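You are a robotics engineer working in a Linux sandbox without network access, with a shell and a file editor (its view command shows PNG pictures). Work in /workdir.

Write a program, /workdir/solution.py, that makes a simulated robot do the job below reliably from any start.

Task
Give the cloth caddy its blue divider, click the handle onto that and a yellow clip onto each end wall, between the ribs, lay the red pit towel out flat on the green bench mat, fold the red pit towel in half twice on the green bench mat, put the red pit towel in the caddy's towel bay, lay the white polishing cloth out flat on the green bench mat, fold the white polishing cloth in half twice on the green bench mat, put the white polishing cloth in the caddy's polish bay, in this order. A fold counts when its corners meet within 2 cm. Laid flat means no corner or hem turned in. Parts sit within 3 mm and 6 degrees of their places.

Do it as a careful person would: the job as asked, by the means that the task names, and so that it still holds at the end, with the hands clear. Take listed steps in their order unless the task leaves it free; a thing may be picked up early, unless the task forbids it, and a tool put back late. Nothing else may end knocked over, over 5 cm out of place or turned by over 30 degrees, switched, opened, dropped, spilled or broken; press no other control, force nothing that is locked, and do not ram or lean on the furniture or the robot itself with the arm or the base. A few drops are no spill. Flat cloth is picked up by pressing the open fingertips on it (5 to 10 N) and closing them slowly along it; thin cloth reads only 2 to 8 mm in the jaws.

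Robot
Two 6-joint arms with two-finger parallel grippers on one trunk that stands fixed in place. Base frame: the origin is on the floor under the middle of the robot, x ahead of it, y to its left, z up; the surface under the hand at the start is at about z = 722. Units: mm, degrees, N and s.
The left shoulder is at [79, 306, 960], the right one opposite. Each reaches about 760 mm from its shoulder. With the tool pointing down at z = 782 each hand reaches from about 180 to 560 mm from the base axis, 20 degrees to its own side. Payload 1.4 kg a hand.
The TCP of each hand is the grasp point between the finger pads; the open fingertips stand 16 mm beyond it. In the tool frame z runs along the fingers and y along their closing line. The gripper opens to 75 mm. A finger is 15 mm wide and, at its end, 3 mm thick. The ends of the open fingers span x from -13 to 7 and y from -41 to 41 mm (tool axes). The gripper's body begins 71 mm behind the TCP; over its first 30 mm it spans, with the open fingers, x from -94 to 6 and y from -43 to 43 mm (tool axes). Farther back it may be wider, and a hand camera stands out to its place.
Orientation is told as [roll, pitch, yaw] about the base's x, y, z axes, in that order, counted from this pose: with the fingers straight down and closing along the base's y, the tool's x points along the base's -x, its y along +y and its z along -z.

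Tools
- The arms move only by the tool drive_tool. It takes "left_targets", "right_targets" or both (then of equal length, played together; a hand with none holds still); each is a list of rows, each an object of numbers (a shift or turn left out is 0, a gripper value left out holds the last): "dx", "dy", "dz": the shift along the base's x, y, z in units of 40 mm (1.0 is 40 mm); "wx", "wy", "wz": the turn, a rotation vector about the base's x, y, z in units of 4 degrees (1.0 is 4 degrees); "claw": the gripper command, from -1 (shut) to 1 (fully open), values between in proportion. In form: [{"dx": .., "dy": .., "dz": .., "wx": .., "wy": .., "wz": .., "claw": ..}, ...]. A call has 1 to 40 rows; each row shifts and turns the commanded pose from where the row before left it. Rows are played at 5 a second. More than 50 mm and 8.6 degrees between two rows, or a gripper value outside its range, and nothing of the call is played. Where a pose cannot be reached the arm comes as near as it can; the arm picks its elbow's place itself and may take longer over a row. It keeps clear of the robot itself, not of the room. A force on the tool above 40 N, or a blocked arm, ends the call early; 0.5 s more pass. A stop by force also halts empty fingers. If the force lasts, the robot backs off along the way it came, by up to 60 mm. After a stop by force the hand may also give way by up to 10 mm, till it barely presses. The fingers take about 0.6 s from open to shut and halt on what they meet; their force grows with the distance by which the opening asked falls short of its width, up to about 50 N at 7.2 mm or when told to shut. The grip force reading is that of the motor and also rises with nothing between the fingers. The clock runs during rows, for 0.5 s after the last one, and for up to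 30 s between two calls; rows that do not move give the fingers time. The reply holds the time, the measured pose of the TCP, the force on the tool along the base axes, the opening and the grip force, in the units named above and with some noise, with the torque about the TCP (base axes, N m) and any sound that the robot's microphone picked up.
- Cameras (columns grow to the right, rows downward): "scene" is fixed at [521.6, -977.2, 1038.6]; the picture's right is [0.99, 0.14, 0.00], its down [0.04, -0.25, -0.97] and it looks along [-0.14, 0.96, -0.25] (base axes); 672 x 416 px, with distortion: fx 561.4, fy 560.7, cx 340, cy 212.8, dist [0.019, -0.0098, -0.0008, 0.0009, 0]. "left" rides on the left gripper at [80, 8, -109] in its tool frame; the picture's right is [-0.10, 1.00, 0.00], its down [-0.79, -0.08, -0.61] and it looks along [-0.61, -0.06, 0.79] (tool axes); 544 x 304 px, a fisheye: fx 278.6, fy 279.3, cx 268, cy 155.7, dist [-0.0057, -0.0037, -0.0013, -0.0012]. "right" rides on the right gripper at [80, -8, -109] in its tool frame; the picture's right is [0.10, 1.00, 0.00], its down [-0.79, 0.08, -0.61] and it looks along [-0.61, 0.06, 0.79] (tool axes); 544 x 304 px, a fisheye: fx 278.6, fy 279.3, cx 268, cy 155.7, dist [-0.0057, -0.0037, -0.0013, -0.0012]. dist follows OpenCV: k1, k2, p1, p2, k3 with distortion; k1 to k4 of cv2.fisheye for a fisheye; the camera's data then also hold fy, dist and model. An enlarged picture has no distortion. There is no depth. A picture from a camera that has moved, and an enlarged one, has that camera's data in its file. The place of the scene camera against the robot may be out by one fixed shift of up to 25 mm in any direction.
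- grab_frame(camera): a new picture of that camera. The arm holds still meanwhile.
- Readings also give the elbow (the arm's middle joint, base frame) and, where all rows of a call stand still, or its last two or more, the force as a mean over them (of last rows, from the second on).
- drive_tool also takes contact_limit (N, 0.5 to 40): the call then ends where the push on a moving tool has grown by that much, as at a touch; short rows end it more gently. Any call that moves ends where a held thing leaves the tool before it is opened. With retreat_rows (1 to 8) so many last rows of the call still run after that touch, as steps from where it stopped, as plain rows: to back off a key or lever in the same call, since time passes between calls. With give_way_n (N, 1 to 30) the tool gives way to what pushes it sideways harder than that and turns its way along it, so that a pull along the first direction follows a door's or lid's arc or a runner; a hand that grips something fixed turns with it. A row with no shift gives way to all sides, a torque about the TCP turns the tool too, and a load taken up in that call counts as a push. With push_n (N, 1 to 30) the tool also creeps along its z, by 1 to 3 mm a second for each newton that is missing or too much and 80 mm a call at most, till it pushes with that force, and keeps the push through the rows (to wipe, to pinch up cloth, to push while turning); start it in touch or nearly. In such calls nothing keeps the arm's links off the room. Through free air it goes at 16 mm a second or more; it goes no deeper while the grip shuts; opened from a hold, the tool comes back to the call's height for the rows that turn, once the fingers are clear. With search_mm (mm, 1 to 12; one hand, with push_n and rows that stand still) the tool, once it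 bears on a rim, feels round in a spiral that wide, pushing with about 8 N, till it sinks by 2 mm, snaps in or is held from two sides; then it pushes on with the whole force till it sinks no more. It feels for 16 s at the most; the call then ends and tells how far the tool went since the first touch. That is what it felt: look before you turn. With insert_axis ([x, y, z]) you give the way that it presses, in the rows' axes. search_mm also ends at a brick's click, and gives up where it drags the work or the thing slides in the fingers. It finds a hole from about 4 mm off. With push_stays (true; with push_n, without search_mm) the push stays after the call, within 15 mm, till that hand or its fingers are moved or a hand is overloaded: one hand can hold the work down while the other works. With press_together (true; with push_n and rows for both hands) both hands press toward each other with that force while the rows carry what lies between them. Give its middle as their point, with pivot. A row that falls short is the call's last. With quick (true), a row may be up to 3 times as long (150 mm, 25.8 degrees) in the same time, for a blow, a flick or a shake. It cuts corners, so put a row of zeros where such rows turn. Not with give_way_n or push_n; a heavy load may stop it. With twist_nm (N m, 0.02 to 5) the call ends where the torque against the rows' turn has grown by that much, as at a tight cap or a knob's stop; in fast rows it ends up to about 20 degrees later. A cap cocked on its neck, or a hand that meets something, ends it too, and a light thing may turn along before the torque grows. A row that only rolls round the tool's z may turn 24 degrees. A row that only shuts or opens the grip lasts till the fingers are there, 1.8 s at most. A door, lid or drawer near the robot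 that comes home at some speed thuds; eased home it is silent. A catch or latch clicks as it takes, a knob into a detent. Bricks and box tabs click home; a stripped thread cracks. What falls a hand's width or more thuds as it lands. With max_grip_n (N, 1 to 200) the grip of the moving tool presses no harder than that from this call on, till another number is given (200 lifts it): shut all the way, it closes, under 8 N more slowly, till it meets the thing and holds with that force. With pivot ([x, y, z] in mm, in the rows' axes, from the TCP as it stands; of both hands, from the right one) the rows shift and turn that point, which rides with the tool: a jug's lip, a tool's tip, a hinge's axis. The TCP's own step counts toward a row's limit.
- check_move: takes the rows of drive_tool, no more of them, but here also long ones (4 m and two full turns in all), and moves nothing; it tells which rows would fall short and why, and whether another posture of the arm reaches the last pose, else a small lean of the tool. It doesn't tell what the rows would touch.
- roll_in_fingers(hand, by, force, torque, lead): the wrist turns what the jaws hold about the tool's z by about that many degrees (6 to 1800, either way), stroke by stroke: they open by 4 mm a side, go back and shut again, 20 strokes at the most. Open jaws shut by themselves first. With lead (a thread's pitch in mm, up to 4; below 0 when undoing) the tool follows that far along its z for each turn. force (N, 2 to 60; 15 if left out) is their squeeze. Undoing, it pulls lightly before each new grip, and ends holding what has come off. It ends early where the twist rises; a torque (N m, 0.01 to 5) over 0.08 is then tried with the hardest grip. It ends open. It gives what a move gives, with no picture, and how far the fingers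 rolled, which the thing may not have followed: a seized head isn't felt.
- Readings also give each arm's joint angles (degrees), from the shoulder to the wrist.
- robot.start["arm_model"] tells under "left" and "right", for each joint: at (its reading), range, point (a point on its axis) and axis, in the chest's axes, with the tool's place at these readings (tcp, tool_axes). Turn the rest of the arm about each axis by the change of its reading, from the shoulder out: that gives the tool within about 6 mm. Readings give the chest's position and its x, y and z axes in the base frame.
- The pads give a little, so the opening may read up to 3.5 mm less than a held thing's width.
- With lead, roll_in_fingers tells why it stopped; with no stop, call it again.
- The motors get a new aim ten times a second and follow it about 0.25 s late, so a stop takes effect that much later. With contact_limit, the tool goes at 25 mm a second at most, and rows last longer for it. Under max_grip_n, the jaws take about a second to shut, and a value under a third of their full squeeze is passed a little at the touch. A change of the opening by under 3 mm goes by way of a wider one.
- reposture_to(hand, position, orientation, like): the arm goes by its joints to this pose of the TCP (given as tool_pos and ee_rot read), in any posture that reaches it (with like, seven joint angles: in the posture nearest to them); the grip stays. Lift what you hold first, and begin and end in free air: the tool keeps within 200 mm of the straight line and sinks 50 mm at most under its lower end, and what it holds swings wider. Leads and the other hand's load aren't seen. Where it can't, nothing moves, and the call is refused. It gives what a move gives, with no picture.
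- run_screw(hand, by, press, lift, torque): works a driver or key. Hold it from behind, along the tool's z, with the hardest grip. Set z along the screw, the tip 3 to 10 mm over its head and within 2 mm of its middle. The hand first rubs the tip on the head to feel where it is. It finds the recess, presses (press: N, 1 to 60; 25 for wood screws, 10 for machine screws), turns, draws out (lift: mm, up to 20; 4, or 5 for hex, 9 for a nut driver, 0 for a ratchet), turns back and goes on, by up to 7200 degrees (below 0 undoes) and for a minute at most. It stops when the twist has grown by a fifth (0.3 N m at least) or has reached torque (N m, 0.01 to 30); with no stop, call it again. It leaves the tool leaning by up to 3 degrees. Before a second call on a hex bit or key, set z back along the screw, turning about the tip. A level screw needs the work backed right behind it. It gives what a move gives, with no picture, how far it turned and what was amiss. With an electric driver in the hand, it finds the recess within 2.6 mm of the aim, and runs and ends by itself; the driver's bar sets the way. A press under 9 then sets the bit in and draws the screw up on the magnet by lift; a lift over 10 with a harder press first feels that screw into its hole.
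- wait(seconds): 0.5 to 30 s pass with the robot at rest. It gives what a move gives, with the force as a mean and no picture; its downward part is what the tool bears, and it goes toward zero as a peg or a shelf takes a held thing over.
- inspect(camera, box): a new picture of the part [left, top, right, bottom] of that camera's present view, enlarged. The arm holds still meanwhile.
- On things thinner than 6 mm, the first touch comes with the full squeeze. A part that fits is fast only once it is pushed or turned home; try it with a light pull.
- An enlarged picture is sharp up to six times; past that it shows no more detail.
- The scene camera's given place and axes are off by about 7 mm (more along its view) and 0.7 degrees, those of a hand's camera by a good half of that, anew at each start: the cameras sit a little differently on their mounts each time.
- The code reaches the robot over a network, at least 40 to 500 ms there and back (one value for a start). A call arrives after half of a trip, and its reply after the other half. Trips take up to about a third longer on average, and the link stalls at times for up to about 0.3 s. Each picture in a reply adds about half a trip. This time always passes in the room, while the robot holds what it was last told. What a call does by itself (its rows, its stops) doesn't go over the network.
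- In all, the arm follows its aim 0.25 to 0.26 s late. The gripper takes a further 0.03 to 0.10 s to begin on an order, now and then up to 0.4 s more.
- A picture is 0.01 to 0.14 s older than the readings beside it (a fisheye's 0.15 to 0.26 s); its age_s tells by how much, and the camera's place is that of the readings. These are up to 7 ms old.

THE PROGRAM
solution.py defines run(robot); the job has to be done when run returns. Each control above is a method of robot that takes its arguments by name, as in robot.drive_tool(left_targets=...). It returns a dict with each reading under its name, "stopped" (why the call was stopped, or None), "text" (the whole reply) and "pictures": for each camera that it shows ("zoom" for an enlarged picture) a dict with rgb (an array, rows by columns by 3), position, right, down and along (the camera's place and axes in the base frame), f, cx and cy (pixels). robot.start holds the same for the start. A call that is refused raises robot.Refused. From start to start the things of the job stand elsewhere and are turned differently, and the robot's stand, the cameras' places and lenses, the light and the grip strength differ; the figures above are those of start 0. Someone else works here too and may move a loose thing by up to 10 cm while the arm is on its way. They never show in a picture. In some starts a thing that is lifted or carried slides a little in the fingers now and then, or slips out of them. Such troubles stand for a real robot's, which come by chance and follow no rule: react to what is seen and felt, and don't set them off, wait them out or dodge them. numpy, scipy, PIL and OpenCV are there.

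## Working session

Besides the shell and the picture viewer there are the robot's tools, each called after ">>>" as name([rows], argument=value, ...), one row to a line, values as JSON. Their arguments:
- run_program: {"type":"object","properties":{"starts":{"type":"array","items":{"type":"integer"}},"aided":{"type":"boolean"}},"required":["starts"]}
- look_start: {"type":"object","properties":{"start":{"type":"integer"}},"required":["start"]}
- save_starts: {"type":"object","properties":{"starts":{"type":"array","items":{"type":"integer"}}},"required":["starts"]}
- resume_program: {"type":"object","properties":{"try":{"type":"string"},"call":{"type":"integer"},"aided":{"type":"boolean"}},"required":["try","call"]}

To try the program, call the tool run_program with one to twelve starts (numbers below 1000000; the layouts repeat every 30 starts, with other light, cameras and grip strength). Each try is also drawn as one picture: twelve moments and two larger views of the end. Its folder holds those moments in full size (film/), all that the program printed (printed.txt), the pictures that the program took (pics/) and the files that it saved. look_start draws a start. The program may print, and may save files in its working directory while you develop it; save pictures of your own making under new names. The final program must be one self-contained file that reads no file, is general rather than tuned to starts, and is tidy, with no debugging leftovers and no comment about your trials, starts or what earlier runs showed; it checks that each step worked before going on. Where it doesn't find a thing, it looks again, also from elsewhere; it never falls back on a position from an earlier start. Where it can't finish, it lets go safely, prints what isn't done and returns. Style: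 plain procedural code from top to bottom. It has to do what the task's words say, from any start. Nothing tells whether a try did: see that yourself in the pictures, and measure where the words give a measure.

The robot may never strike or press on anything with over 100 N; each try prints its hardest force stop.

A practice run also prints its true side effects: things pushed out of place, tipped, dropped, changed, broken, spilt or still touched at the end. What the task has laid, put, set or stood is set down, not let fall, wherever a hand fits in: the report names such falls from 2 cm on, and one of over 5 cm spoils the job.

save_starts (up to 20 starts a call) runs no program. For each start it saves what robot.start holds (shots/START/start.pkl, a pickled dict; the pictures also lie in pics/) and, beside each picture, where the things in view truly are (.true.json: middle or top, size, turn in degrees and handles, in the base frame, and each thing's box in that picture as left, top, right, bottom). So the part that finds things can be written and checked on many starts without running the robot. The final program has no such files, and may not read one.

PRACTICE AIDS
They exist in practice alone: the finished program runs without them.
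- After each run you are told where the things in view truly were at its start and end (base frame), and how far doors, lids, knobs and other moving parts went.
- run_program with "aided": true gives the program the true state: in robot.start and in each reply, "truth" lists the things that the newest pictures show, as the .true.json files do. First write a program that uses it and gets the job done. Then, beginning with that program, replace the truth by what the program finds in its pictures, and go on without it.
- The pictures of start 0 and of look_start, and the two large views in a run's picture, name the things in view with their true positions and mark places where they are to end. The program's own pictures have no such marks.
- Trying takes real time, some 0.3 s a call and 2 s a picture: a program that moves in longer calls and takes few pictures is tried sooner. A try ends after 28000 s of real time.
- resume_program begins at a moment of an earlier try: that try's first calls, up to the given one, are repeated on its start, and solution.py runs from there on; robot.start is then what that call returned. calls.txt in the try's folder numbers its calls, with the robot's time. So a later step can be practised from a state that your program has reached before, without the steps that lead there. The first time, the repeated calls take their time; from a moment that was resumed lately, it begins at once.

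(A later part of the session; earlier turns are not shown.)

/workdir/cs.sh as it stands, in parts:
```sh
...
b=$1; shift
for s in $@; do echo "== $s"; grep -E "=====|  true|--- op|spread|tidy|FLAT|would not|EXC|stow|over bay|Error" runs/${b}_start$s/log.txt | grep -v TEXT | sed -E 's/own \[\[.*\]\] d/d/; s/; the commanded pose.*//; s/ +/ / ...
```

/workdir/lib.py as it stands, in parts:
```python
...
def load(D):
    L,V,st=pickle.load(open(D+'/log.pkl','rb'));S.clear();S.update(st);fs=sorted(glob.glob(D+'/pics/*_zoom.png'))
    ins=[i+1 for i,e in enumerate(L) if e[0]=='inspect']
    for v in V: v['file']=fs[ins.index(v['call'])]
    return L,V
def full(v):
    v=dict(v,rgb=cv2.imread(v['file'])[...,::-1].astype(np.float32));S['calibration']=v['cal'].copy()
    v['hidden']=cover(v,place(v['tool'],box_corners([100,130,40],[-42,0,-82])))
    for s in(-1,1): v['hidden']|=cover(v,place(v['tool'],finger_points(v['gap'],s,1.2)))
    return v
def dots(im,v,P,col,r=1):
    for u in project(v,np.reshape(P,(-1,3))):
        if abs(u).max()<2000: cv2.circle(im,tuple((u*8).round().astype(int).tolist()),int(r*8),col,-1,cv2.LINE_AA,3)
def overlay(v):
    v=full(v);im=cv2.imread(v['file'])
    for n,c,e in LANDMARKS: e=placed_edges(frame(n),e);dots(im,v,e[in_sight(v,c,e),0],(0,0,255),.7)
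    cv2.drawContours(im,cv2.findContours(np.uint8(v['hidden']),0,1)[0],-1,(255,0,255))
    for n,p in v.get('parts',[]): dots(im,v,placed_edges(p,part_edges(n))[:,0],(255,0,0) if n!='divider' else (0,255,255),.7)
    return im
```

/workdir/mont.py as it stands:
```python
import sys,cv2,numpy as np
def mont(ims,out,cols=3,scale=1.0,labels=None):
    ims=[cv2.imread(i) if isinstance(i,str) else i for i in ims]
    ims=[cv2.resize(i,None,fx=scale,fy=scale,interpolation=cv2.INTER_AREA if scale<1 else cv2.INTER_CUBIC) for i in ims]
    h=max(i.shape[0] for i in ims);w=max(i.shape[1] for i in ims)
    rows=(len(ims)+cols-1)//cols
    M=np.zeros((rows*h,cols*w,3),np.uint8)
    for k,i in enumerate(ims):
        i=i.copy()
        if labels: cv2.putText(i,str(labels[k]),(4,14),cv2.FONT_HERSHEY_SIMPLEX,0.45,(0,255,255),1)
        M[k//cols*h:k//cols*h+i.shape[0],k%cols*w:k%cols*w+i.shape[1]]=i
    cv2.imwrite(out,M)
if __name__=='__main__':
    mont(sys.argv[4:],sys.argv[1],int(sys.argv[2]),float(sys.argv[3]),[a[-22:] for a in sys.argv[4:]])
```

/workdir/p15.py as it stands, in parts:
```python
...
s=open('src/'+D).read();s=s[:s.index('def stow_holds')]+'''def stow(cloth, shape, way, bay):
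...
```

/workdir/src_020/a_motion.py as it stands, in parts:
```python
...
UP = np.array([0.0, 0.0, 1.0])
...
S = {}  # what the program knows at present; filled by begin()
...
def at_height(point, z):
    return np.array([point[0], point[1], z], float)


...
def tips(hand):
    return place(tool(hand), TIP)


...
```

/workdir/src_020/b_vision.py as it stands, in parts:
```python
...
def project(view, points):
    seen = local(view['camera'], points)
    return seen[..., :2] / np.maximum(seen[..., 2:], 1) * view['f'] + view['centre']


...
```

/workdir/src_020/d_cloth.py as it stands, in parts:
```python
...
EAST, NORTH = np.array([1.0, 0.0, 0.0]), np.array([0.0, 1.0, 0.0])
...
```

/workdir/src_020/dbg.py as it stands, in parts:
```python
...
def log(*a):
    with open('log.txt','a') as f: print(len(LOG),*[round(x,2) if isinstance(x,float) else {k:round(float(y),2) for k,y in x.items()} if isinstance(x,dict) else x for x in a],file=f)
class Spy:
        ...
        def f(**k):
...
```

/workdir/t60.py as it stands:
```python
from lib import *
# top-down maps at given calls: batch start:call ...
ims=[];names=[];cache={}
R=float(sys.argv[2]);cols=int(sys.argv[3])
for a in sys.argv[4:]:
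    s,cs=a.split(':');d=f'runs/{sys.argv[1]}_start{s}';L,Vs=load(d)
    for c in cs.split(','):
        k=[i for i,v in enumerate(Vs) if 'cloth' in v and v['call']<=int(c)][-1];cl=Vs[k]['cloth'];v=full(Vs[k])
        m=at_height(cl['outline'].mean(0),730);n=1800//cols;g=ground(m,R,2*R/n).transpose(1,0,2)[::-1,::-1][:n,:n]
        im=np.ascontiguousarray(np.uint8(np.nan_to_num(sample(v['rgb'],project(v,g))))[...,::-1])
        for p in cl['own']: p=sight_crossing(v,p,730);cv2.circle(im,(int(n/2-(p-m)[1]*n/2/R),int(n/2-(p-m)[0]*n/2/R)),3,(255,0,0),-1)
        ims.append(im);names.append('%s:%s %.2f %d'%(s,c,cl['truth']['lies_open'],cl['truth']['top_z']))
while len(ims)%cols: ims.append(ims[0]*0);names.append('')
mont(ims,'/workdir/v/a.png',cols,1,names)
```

```bash
cd /workdir; grep -E "fingertips|locate" runs/020_start162/log.txt | cut -c1-150; python3 - <<'E'
from lib import *
L,Vs=load('runs/020_start162');ims=[overlay(v) for v in Vs if 'cal' in v]
mont(ims,'/workdir/v/a.png',len(ims),.65,[v['who'][-12:] for v in Vs])
E
for s in 151 156 157 161 167 175 179; do echo "== $s"; awk '/===== fold white/{exit} {print}' runs/020_start$s/log.txt | awk -v s=$s 's!=156||$1>211' | grep -E "  true|--- op|spread|tidy|FLAT|wipe|would not" | grep -v TEXT| sed -E 's/own \[\[.*\]\] d/d/; s/ +/ /g; s/true open//; s/\.0([],])/\1/g; s/, /,/g; s/--- op [0-9]+/op/; s/^[0-9]+ (op|spread|tidy|FLAT|wipe)/\1/; s/\[-?[0-9]+,-?[0-9]+\],(\[-?[0-9]+,-?[0-9]+\])/\1/g; s/[()'"'"']//g; s/\.[0-9]+ / /g' | cut -c1-60 | awk '/^[0-9]/{printf "\n%s", $0; next} {printf " | %s", $0}'; echo; done
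```

```text
5 fingertips [ -7.4   2.3  67.0 -30.1] 322.52
7 fingertips [ -7.4   2.3  44.6 -61.1] 804.41
9 fingertips [ -7.4   2.3  67.2 -26.1] 274.57
    measure_fingertips('right')
  File "solution.py", line 792, in measure_fingertips
    raise RuntimeError(f'the {hand} fingertips do not show against the mat')
RuntimeError: the right fingertips do not show against the mat
== 151

28  0 top 764 d [55,160,105,138,174,160] | op 48.3
35  0 top 767 d [59,208,167,177,243,189] | op 70.8 | spread 212 49 away False 95
48  0 top 760 d [91,239,190,231,294,241] | wipe [l,[-105,-2],12,r,[-98,-2],0]
57  0 top 763 d [81,229,214,226,286,237] | op 131.0 | spread 170 32 away True 46
66  0 top 761 d [203,221,204,251,335,286] | op 166.3 | spread 221 49 away False 104
76  0 top 760 d [232,167,180,185,299,236] | wipe [l,[-97,22],22,r,[-111,6],0]
84  0 top 749 d [238,187,185,240,349,241] | op 220.4 | spread 217 51 away False 103
92  0 top 759 d [238,147,157,126,278,172] | wipe [l,[-111,16],30,r,[-99,-8],0]
100  0 top 747 d [247,125,163,189,332,148] | op 266.5 | spread 228 44 away False 106
109  0 top 760 d [227,94,200,193,293,205] | wipe [l,[-104,7],12,r,[-84,-14],0]
117  0 top 763 d [247,104,219,255,342,206] | op 315.9 | spread 206 44 away True 168
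128  0 top 751 d [224,226,177,227,313,290] | wipe [l,[53,12],44,r,[85,-12],0]
138  0 top 751 d [236,226,189,233,328,294] | op 374.5 | spread 213 54 away False 92
146  0 top 751 d [186,219,185,254,313,286] | wipe [l,[-89,18],12,r,[-78,-6],0]
154  0 top 746 d [200,238,199,254,328,304] | op 421.4 | spread 223 48 away True 80
163  0 top 754 d [180,237,177,248,316,285] | wipe [l,[81,-6],52,r,[91,-10],0]
173  0 top 743 d [247,236,190,253,360,290] | op 472.6 | tidy [13 21 6 43.1] 3 80 11.48 | wipe [l,[-80,-0],22,r,[-80,-0],0]
183  0 top 754 d [165,232,176,255,310,284] | tidy back [17 92 11 78.1] | wipe [l,[94,-7],52,r,[101,-11],0]
190  0 top 739 d [246,236,250,252,358,337]
190 the white polishing cloth would not lie flat
192  0 top 739 d [246,236,250,252,358,337]
== 156

213  0 top 777 d [56,121,100,160,167,146] | op 458.5
220  0 top 764 d [162,123,163,234,137,287] | op 478.7 | spread 184 58 away True 129
230  0 top 760 d [249,138,153,212,179,292] | op 509.3 | spread 233 51 away False 116
237  0 top 749 d [254,203,244,209,329,317] | wipe [l,[-73,-0],12,r,[-53,-0],0]
244  0 top 740 d [248,191,244,173,309,304] | op 556.3 | tidy [ 8 46 5 40.7] 1 80 64.57 | wipe [l,[79,10],30,r,[79,10],0]
251  0 top 749 d [255,171,233,192,306,303] | tidy back [31 67 4 77.6] | wipe [l,[-72,4],0,r,[-114,-1],0]
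259  1 top 733 d [254,259,251,252,358,360] | op 589.3 | tidy [9 5 8 5.4] 0 32 62.88 | wipe [l,[3,-20],52,r,[5,-27],0]
266  1 top 733 d [258,257,254,252,363,359] | tidy back [7 3 3 6.9] | wipe [l,[3,18],0,r,[9,18],30]
273  1 top 731 d [259,256,256,257,364,362] | FLAT
== 157

30  0 top 772 d [82,152,106,124,158,173] | op 51.4
39  0 top 768 d [145,113,209,215,139,307] | op 75.4 | spread 246 47 away False 68
50  0 top 764 d [114,251,185,205,147,311] | wipe [l,[-101,13],12,r,[-85,13],0]
59  0 top 746 d [83,256,187,253,172,313] | op 131.2 | spread 238 50 away True 71
69  0 top 744 d [199,252,204,252,327,319] | wipe [l,[80,-0],52,r,[47,-1],0]
76  0 top 737 d [205,253,177,256,311,324] | op 185.5 | tidy [ 7 32 3 36.9] 3 80 44.98 | wipe [l,[-80,-6],22,r,[-80,-6],0]
83  0 top 765 d [180,254,184,233,309,299] | tidy back [20 78 9 79.1] | wipe [l,[79,9],52,r,[63,3],0]
90  0 top 746 d [244,256,235,252,355,343] | op 221.5 | tidy [16 19 6 12.7] 1 53 18.27 | wipe [l,[53,3],22,r,[53,3],0]
96  0 top 757 d [171,256,193,257,320,308] | tidy back [19 65 4 72] | wipe [l,[-72,27],0,r,[-106,22],0]
106  1 top 730 d [257,257,255,258,363,362] | FLAT
== 161

30  0 top 776 d [60,155,122,116,165,154] | op 56.1
37  0 top 762 d [143,132,185,240,140,312] | op 79.0 | spread 224 50 away True 126
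47  0 top 756 d [254,124,196,179,223,301] | wipe [l,[94,16],44,r,[106,-6],22]
53  0 top 761 d [256,123,196,176,221,302] | op 128.6 | spread 228 49 away False 110
64  0 top 745 d [253,186,246,218,325,316] | wipe [l,[-68,1],0,r,[-41,0],0]
70  0 top 744 d [254,186,249,226,332,316] | op 183.5 | tidy [ 2 25 4 16.2] 1 65 41.51 | wipe [l,[65,-7],36,r,[65,-7],0]
77  0 top 752 d [257,169,248,188,306,312] | tidy back [ 7 62 8 68.7] | wipe [l,[-103,17],22,r,[-84,13],0]
85  0 top 743 d [256,238,248,254,352,352] | FLAT
== 167

28  0 top 778 d [64,155,121,145,177,171] | op 56.8
35  0 top 767 d [134,128,141,205,120,268] | op 80.8 | spread 264 34 away True 96
45  0 top 760 d [221,243,132,190,59,302] | op 114.7 | spread 136 39 away True 63
53  0 top 762 d [195,230,146,249,107,297] | op 144.6
63  0 top 768 d [108,118,142,141,52,248] | op 179.3 | spread 262 40 away False 166
77  0 top 765 d [207,76,226,205,189,296] | wipe [l,[-49,10],0,r,[-76,8],0]
84  0 top 757 d [214,75,243,257,196,316] | op 245.7 | spread 244 46 away False -164
93  0 top 759 d [195,254,216,244,316,330] | wipe [l,[-50,0],0,r,[-80,-13],0]
100  0 top 743 d [253,255,221,249,357,334] | op 307.2 | tidy [15 18 5 5] 1 51 68.16 | wipe [l,[58,-10],52,r,[35,-14],30]
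107  0 top 737 d [252,253,246,256,361,350] | wipe [l,[-51,-8],0,r,[-49,-11],0]
114  1 top 731 d [256,259,254,257,363,362] | FLAT
== 175

30  0 top 779 d [63,170,77,172,182,187] | op 46.6
37  0 top 771 d [148,192,147,241,219,296] | op 67.9 | spread 240 40 away False 104
46  0 top 766 d [194,217,95,172,79,295] | op 101.1 | spread 155 61 away True 126
54  0 top 775 d [195,237,80,173,93,300] | op 130.7
61  0 top 757 d [94,158,149,218,72,308] | op 166.2 | spread 204 52 away True 141
71  0 top 758 d [224,191,125,255,174,316] | op 196.6 | spread 208 42 away False 72
78  0 top 756 d [206,239,218,241,319,322] | wipe [l,[-77,2],22,r,[-60,-15],0]
85  0 top 751 d [254,241,213,253,357,321] | op 239.7 | tidy [14 33 18 11.6] 1 80 50.91 | wipe [l,[80,-6],52,r,[80,-6],0]
92  0 top 748 d [177,241,178,251,308,298] | tidy back [11 80 8 76.9] | wipe [l,[-115,8],30,r,[-85,1],0]
100  0 top 733 d [251,249,256,252,355,358] | FLAT
== 179

30  0 top 778 d [55,149,127,140,182,151] | op 49.5
37  0 top 768 d [170,144,131,206,156,271] | op 70.8 | spread 204 52 away False 72
46  0 top 761 d [223,175,156,221,257,284] | op 100.3 | spread 233 49 away False 90
55  0 top 772 d [171,231,132,201,267,258] | wipe [l,[-81,18],22,r,[-64,-6],0]
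62  0 top 749 d [150,249,131,212,286,252] | op 149.5 | spread 234 47 away False 100
69  0 top 758 d [87,252,81,205,279,195] | wipe [l,[-78,-4],22,r,[-57,-4],0]
76  0 top 749 d [94,249,85,212,293,164] | op 194.9 | spread 228 50 away True 115
86  0 top 760 d [196,246,194,250,322,308] | wipe [l,[74,-5],44,r,[62,-8],22]
94  0 top 742 d [187,248,205,251,329,305] | op 241.4 | tidy [ 8 37 4 33.5] 3 80 16.83 | wipe [l,[-80,-8],30,r,[-80,-8],0]
101  0 top 756 d [175,252,189,228,307,295] | tidy back [21 70 9 78] | wipe [l,[114,-0],48,r,[92,-6],30]
108  0 top 737 d [246,253,246,251,355,349] | FLAT
```

View /workdir/v/a.png

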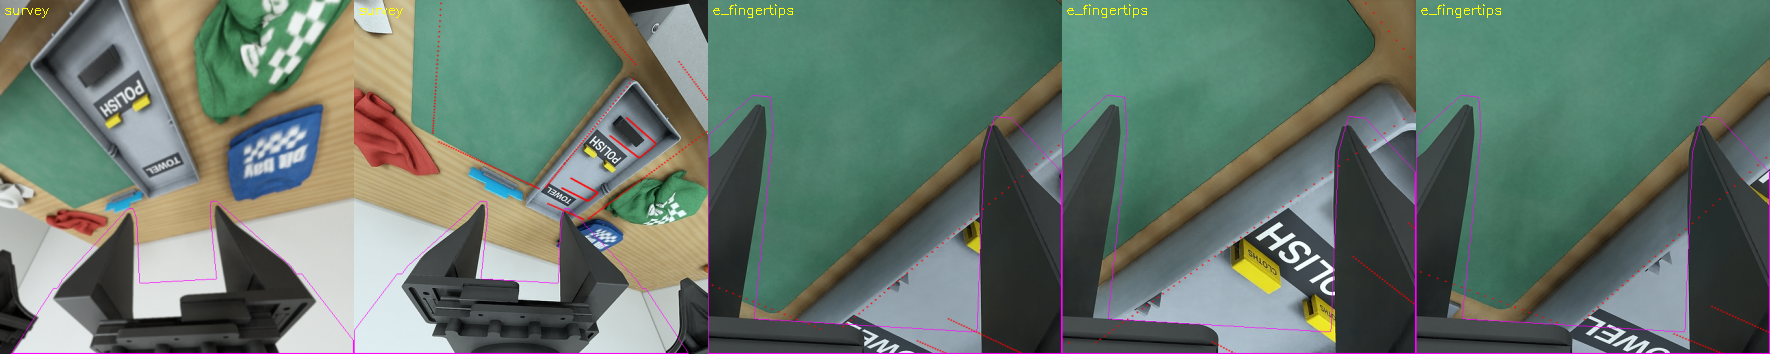

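```bash
cd /workdir; python3 t60.py 020 175 8 151:35,48,57,66,76,84,92,100,109,117,128,138,146,154,163,173 179:37,46,55,62,69,76,86,94 161:37,47,53,64,70,77,85 179:108
```

```text
(no output)
```

View /workdir/v/a.png

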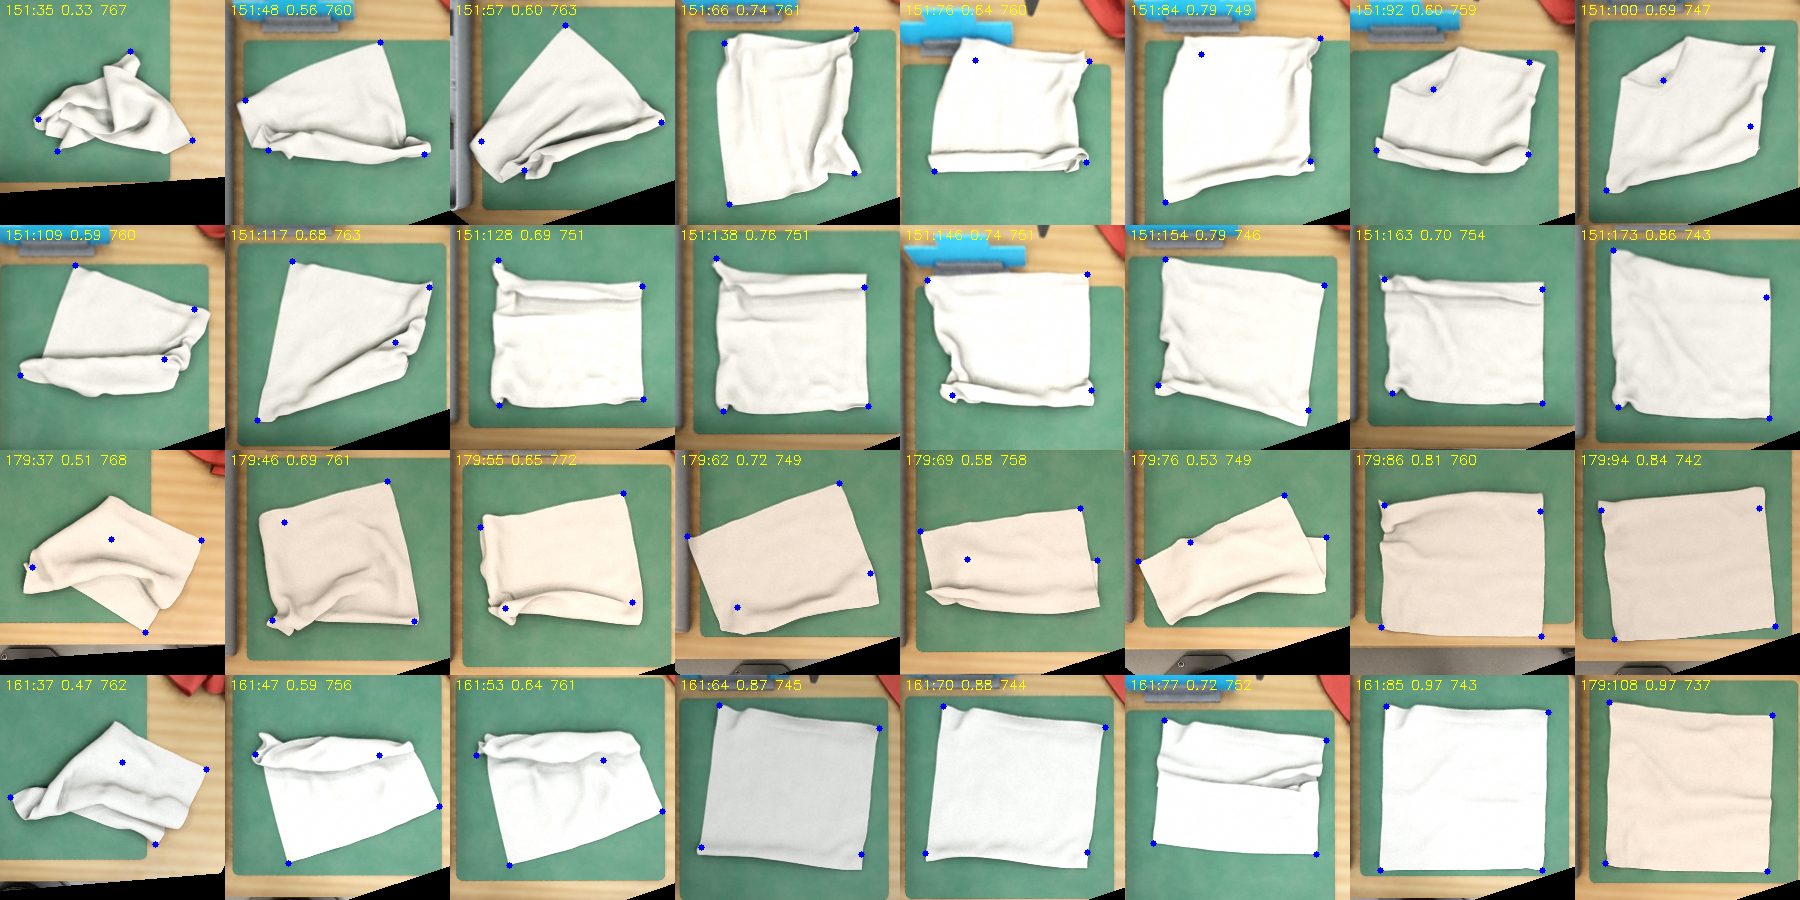

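```bash
cd /workdir; cat > t68.py <<'E'
from lib import *
import re
# moving corners relative to the fingertips through fold_over / stow
fn=sys.argv[2]
for d in sorted(glob.glob(f'runs/{sys.argv[1]}_start*')):
    L,Vs=load(d);idx=[i for i,e in enumerate(L) if fn in e[4].split('>')];txt=open(d+'/log.txt').read()
    for g in np.split(idx,np.where(np.diff(idx)>1)[0]+1) if idx else []:
        c=[v for v in Vs if 'cloth' in v and v['call']<=g[0]+1][-1]['cloth'];n=c['name'];off=c['own'][0]-c['truth']['own_corners'][0]
        oc=lambda i:np.array([t for t in L[i][2]['truth'] if t['name']==n][0]['own_corners'])+off
        g=[i for i in g if 'left_tool_pos' in L[i][2]];h='right' if 'right_targets' in L[g[-1]][1] else 'left'
        def tp(i): S['reply']=L[i][2];S['command']=L[i][3];S['calibration']=L[i][7];return tips(h)
        B=np.c_[-NORTH,-EAST,UP];f=lambda P:''.join('(%d,%d,%d)'%tuple(p) for p in (np.reshape(P,(-1,3))@B).round())
        k=[i for i in g if L[i][4].endswith('pinch_up')];o0=oc(g[0])
        if fn=='stow':
            m=c['order'];print(d[14:],n[0],h,'open',L[k[-1]][2][h+'_opening'],'before',f(o0[m]-tp(k[-2])),'shut',f(oc(k[-2])[m]-tp(k[-2])),*[f(oc(i)[m]-tp(i)) for i in g if i>k[-1]][:-1],sep='\n   ' if 0 else ' ');continue
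        m=sorted(np.argsort(-o0[:,1])[:2],key=lambda i:-o0[i,2]);s=sorted(np.argsort(o0[:,1])[:2],key=lambda i:o0[i,2]);p=re.findall(r'\n%d ===== fold2 \S+ (.*)'%g[0],txt)
        print(d[14:],n[0],*p,'tip in',f(tp(k[-2])-o0[m[1]]),'shut',f(oc(k[-2])[m]-tp(k[-2])),L[k[-1]][2]['right_opening'],'end tip',f(tp(g[-2])-o0[s[0]]),'held',f(oc(g[-2])[m]-tp(g[-2])),'final',f(oc(g[-1])[m]-o0[s[0]]))
E
python3 t68.py 020 fold_over | sort -k2,2 -s; python3 t68.py 020 stow
cat > t69.py <<'E'
from lib import *
ims=[];names=[]
for d in sorted(glob.glob(f'runs/{sys.argv[1]}_start*')):
    L,Vs=load(d)
    for i,v in enumerate(Vs):
        if 'oblique' in v and 'cal' in v:
            c=[w for w in Vs[:i] if 'cloth' in w][-1]['cloth'];v=full(v);im=cv2.imread(v['file'])
            for p,col in zip(v['oblique'][c['order']],((255,0,0),(0,255,0),(0,255,255),(255,0,255))): dots(im,v,p,col,2.5)
            u=project(v,at_height((c['outline'].mean(0)*2+v['oblique'].mean(0))/3,735)).astype(int).clip(150,394);im=cv2.copyMakeBorder(im,0,300,0,300,0)
            ims.append(im[u[1]-150:u[1]+150,u[0]-150:u[0]+150]);names.append(d[14:]+':%d'%v['call'])
while len(ims)%6: ims.append(ims[0]*0);names.append('')
mont(ims,'/workdir/v/a.png',6,1,names)
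E
python3 t69.py 020
```

```text
Traceback (most recent call last):
  File "/workdir/t68.py", line 17, in <module>
    print(d[14:],n[0],*p,'tip in',f(tp(k[-2])-o0[m[1]]),'shut',f(oc(k[-2])[m]-tp(k[-2])),L[k[-1]][2]['right_opening'],'end tip',f(tp(g[-2])-o0[s[0]]),'held',f(oc(g[-2])[m]-tp(g[-2])),'final',f(oc(g[-1])[m]-o0[s[0]]))
                                       ~^^^^
IndexError: list index out of range
Traceback (most recent call last):
  File "/workdir/t68.py", line 15, in <module>
    m=c['order'];print(d[14:],n[0],h,'open',L[k[-1]][2][h+'_opening'],'before',f(o0[m]-tp(k[-2])),'shut',f(oc(k[-2])[m]-tp(k[-2])),*[f(oc(i)[m]-tp(i)) for i in g if i>k[-1]][:-1],sep='\n   ' if 0 else ' ');continue
                                              ~^^^^
IndexError: list index out of range
```

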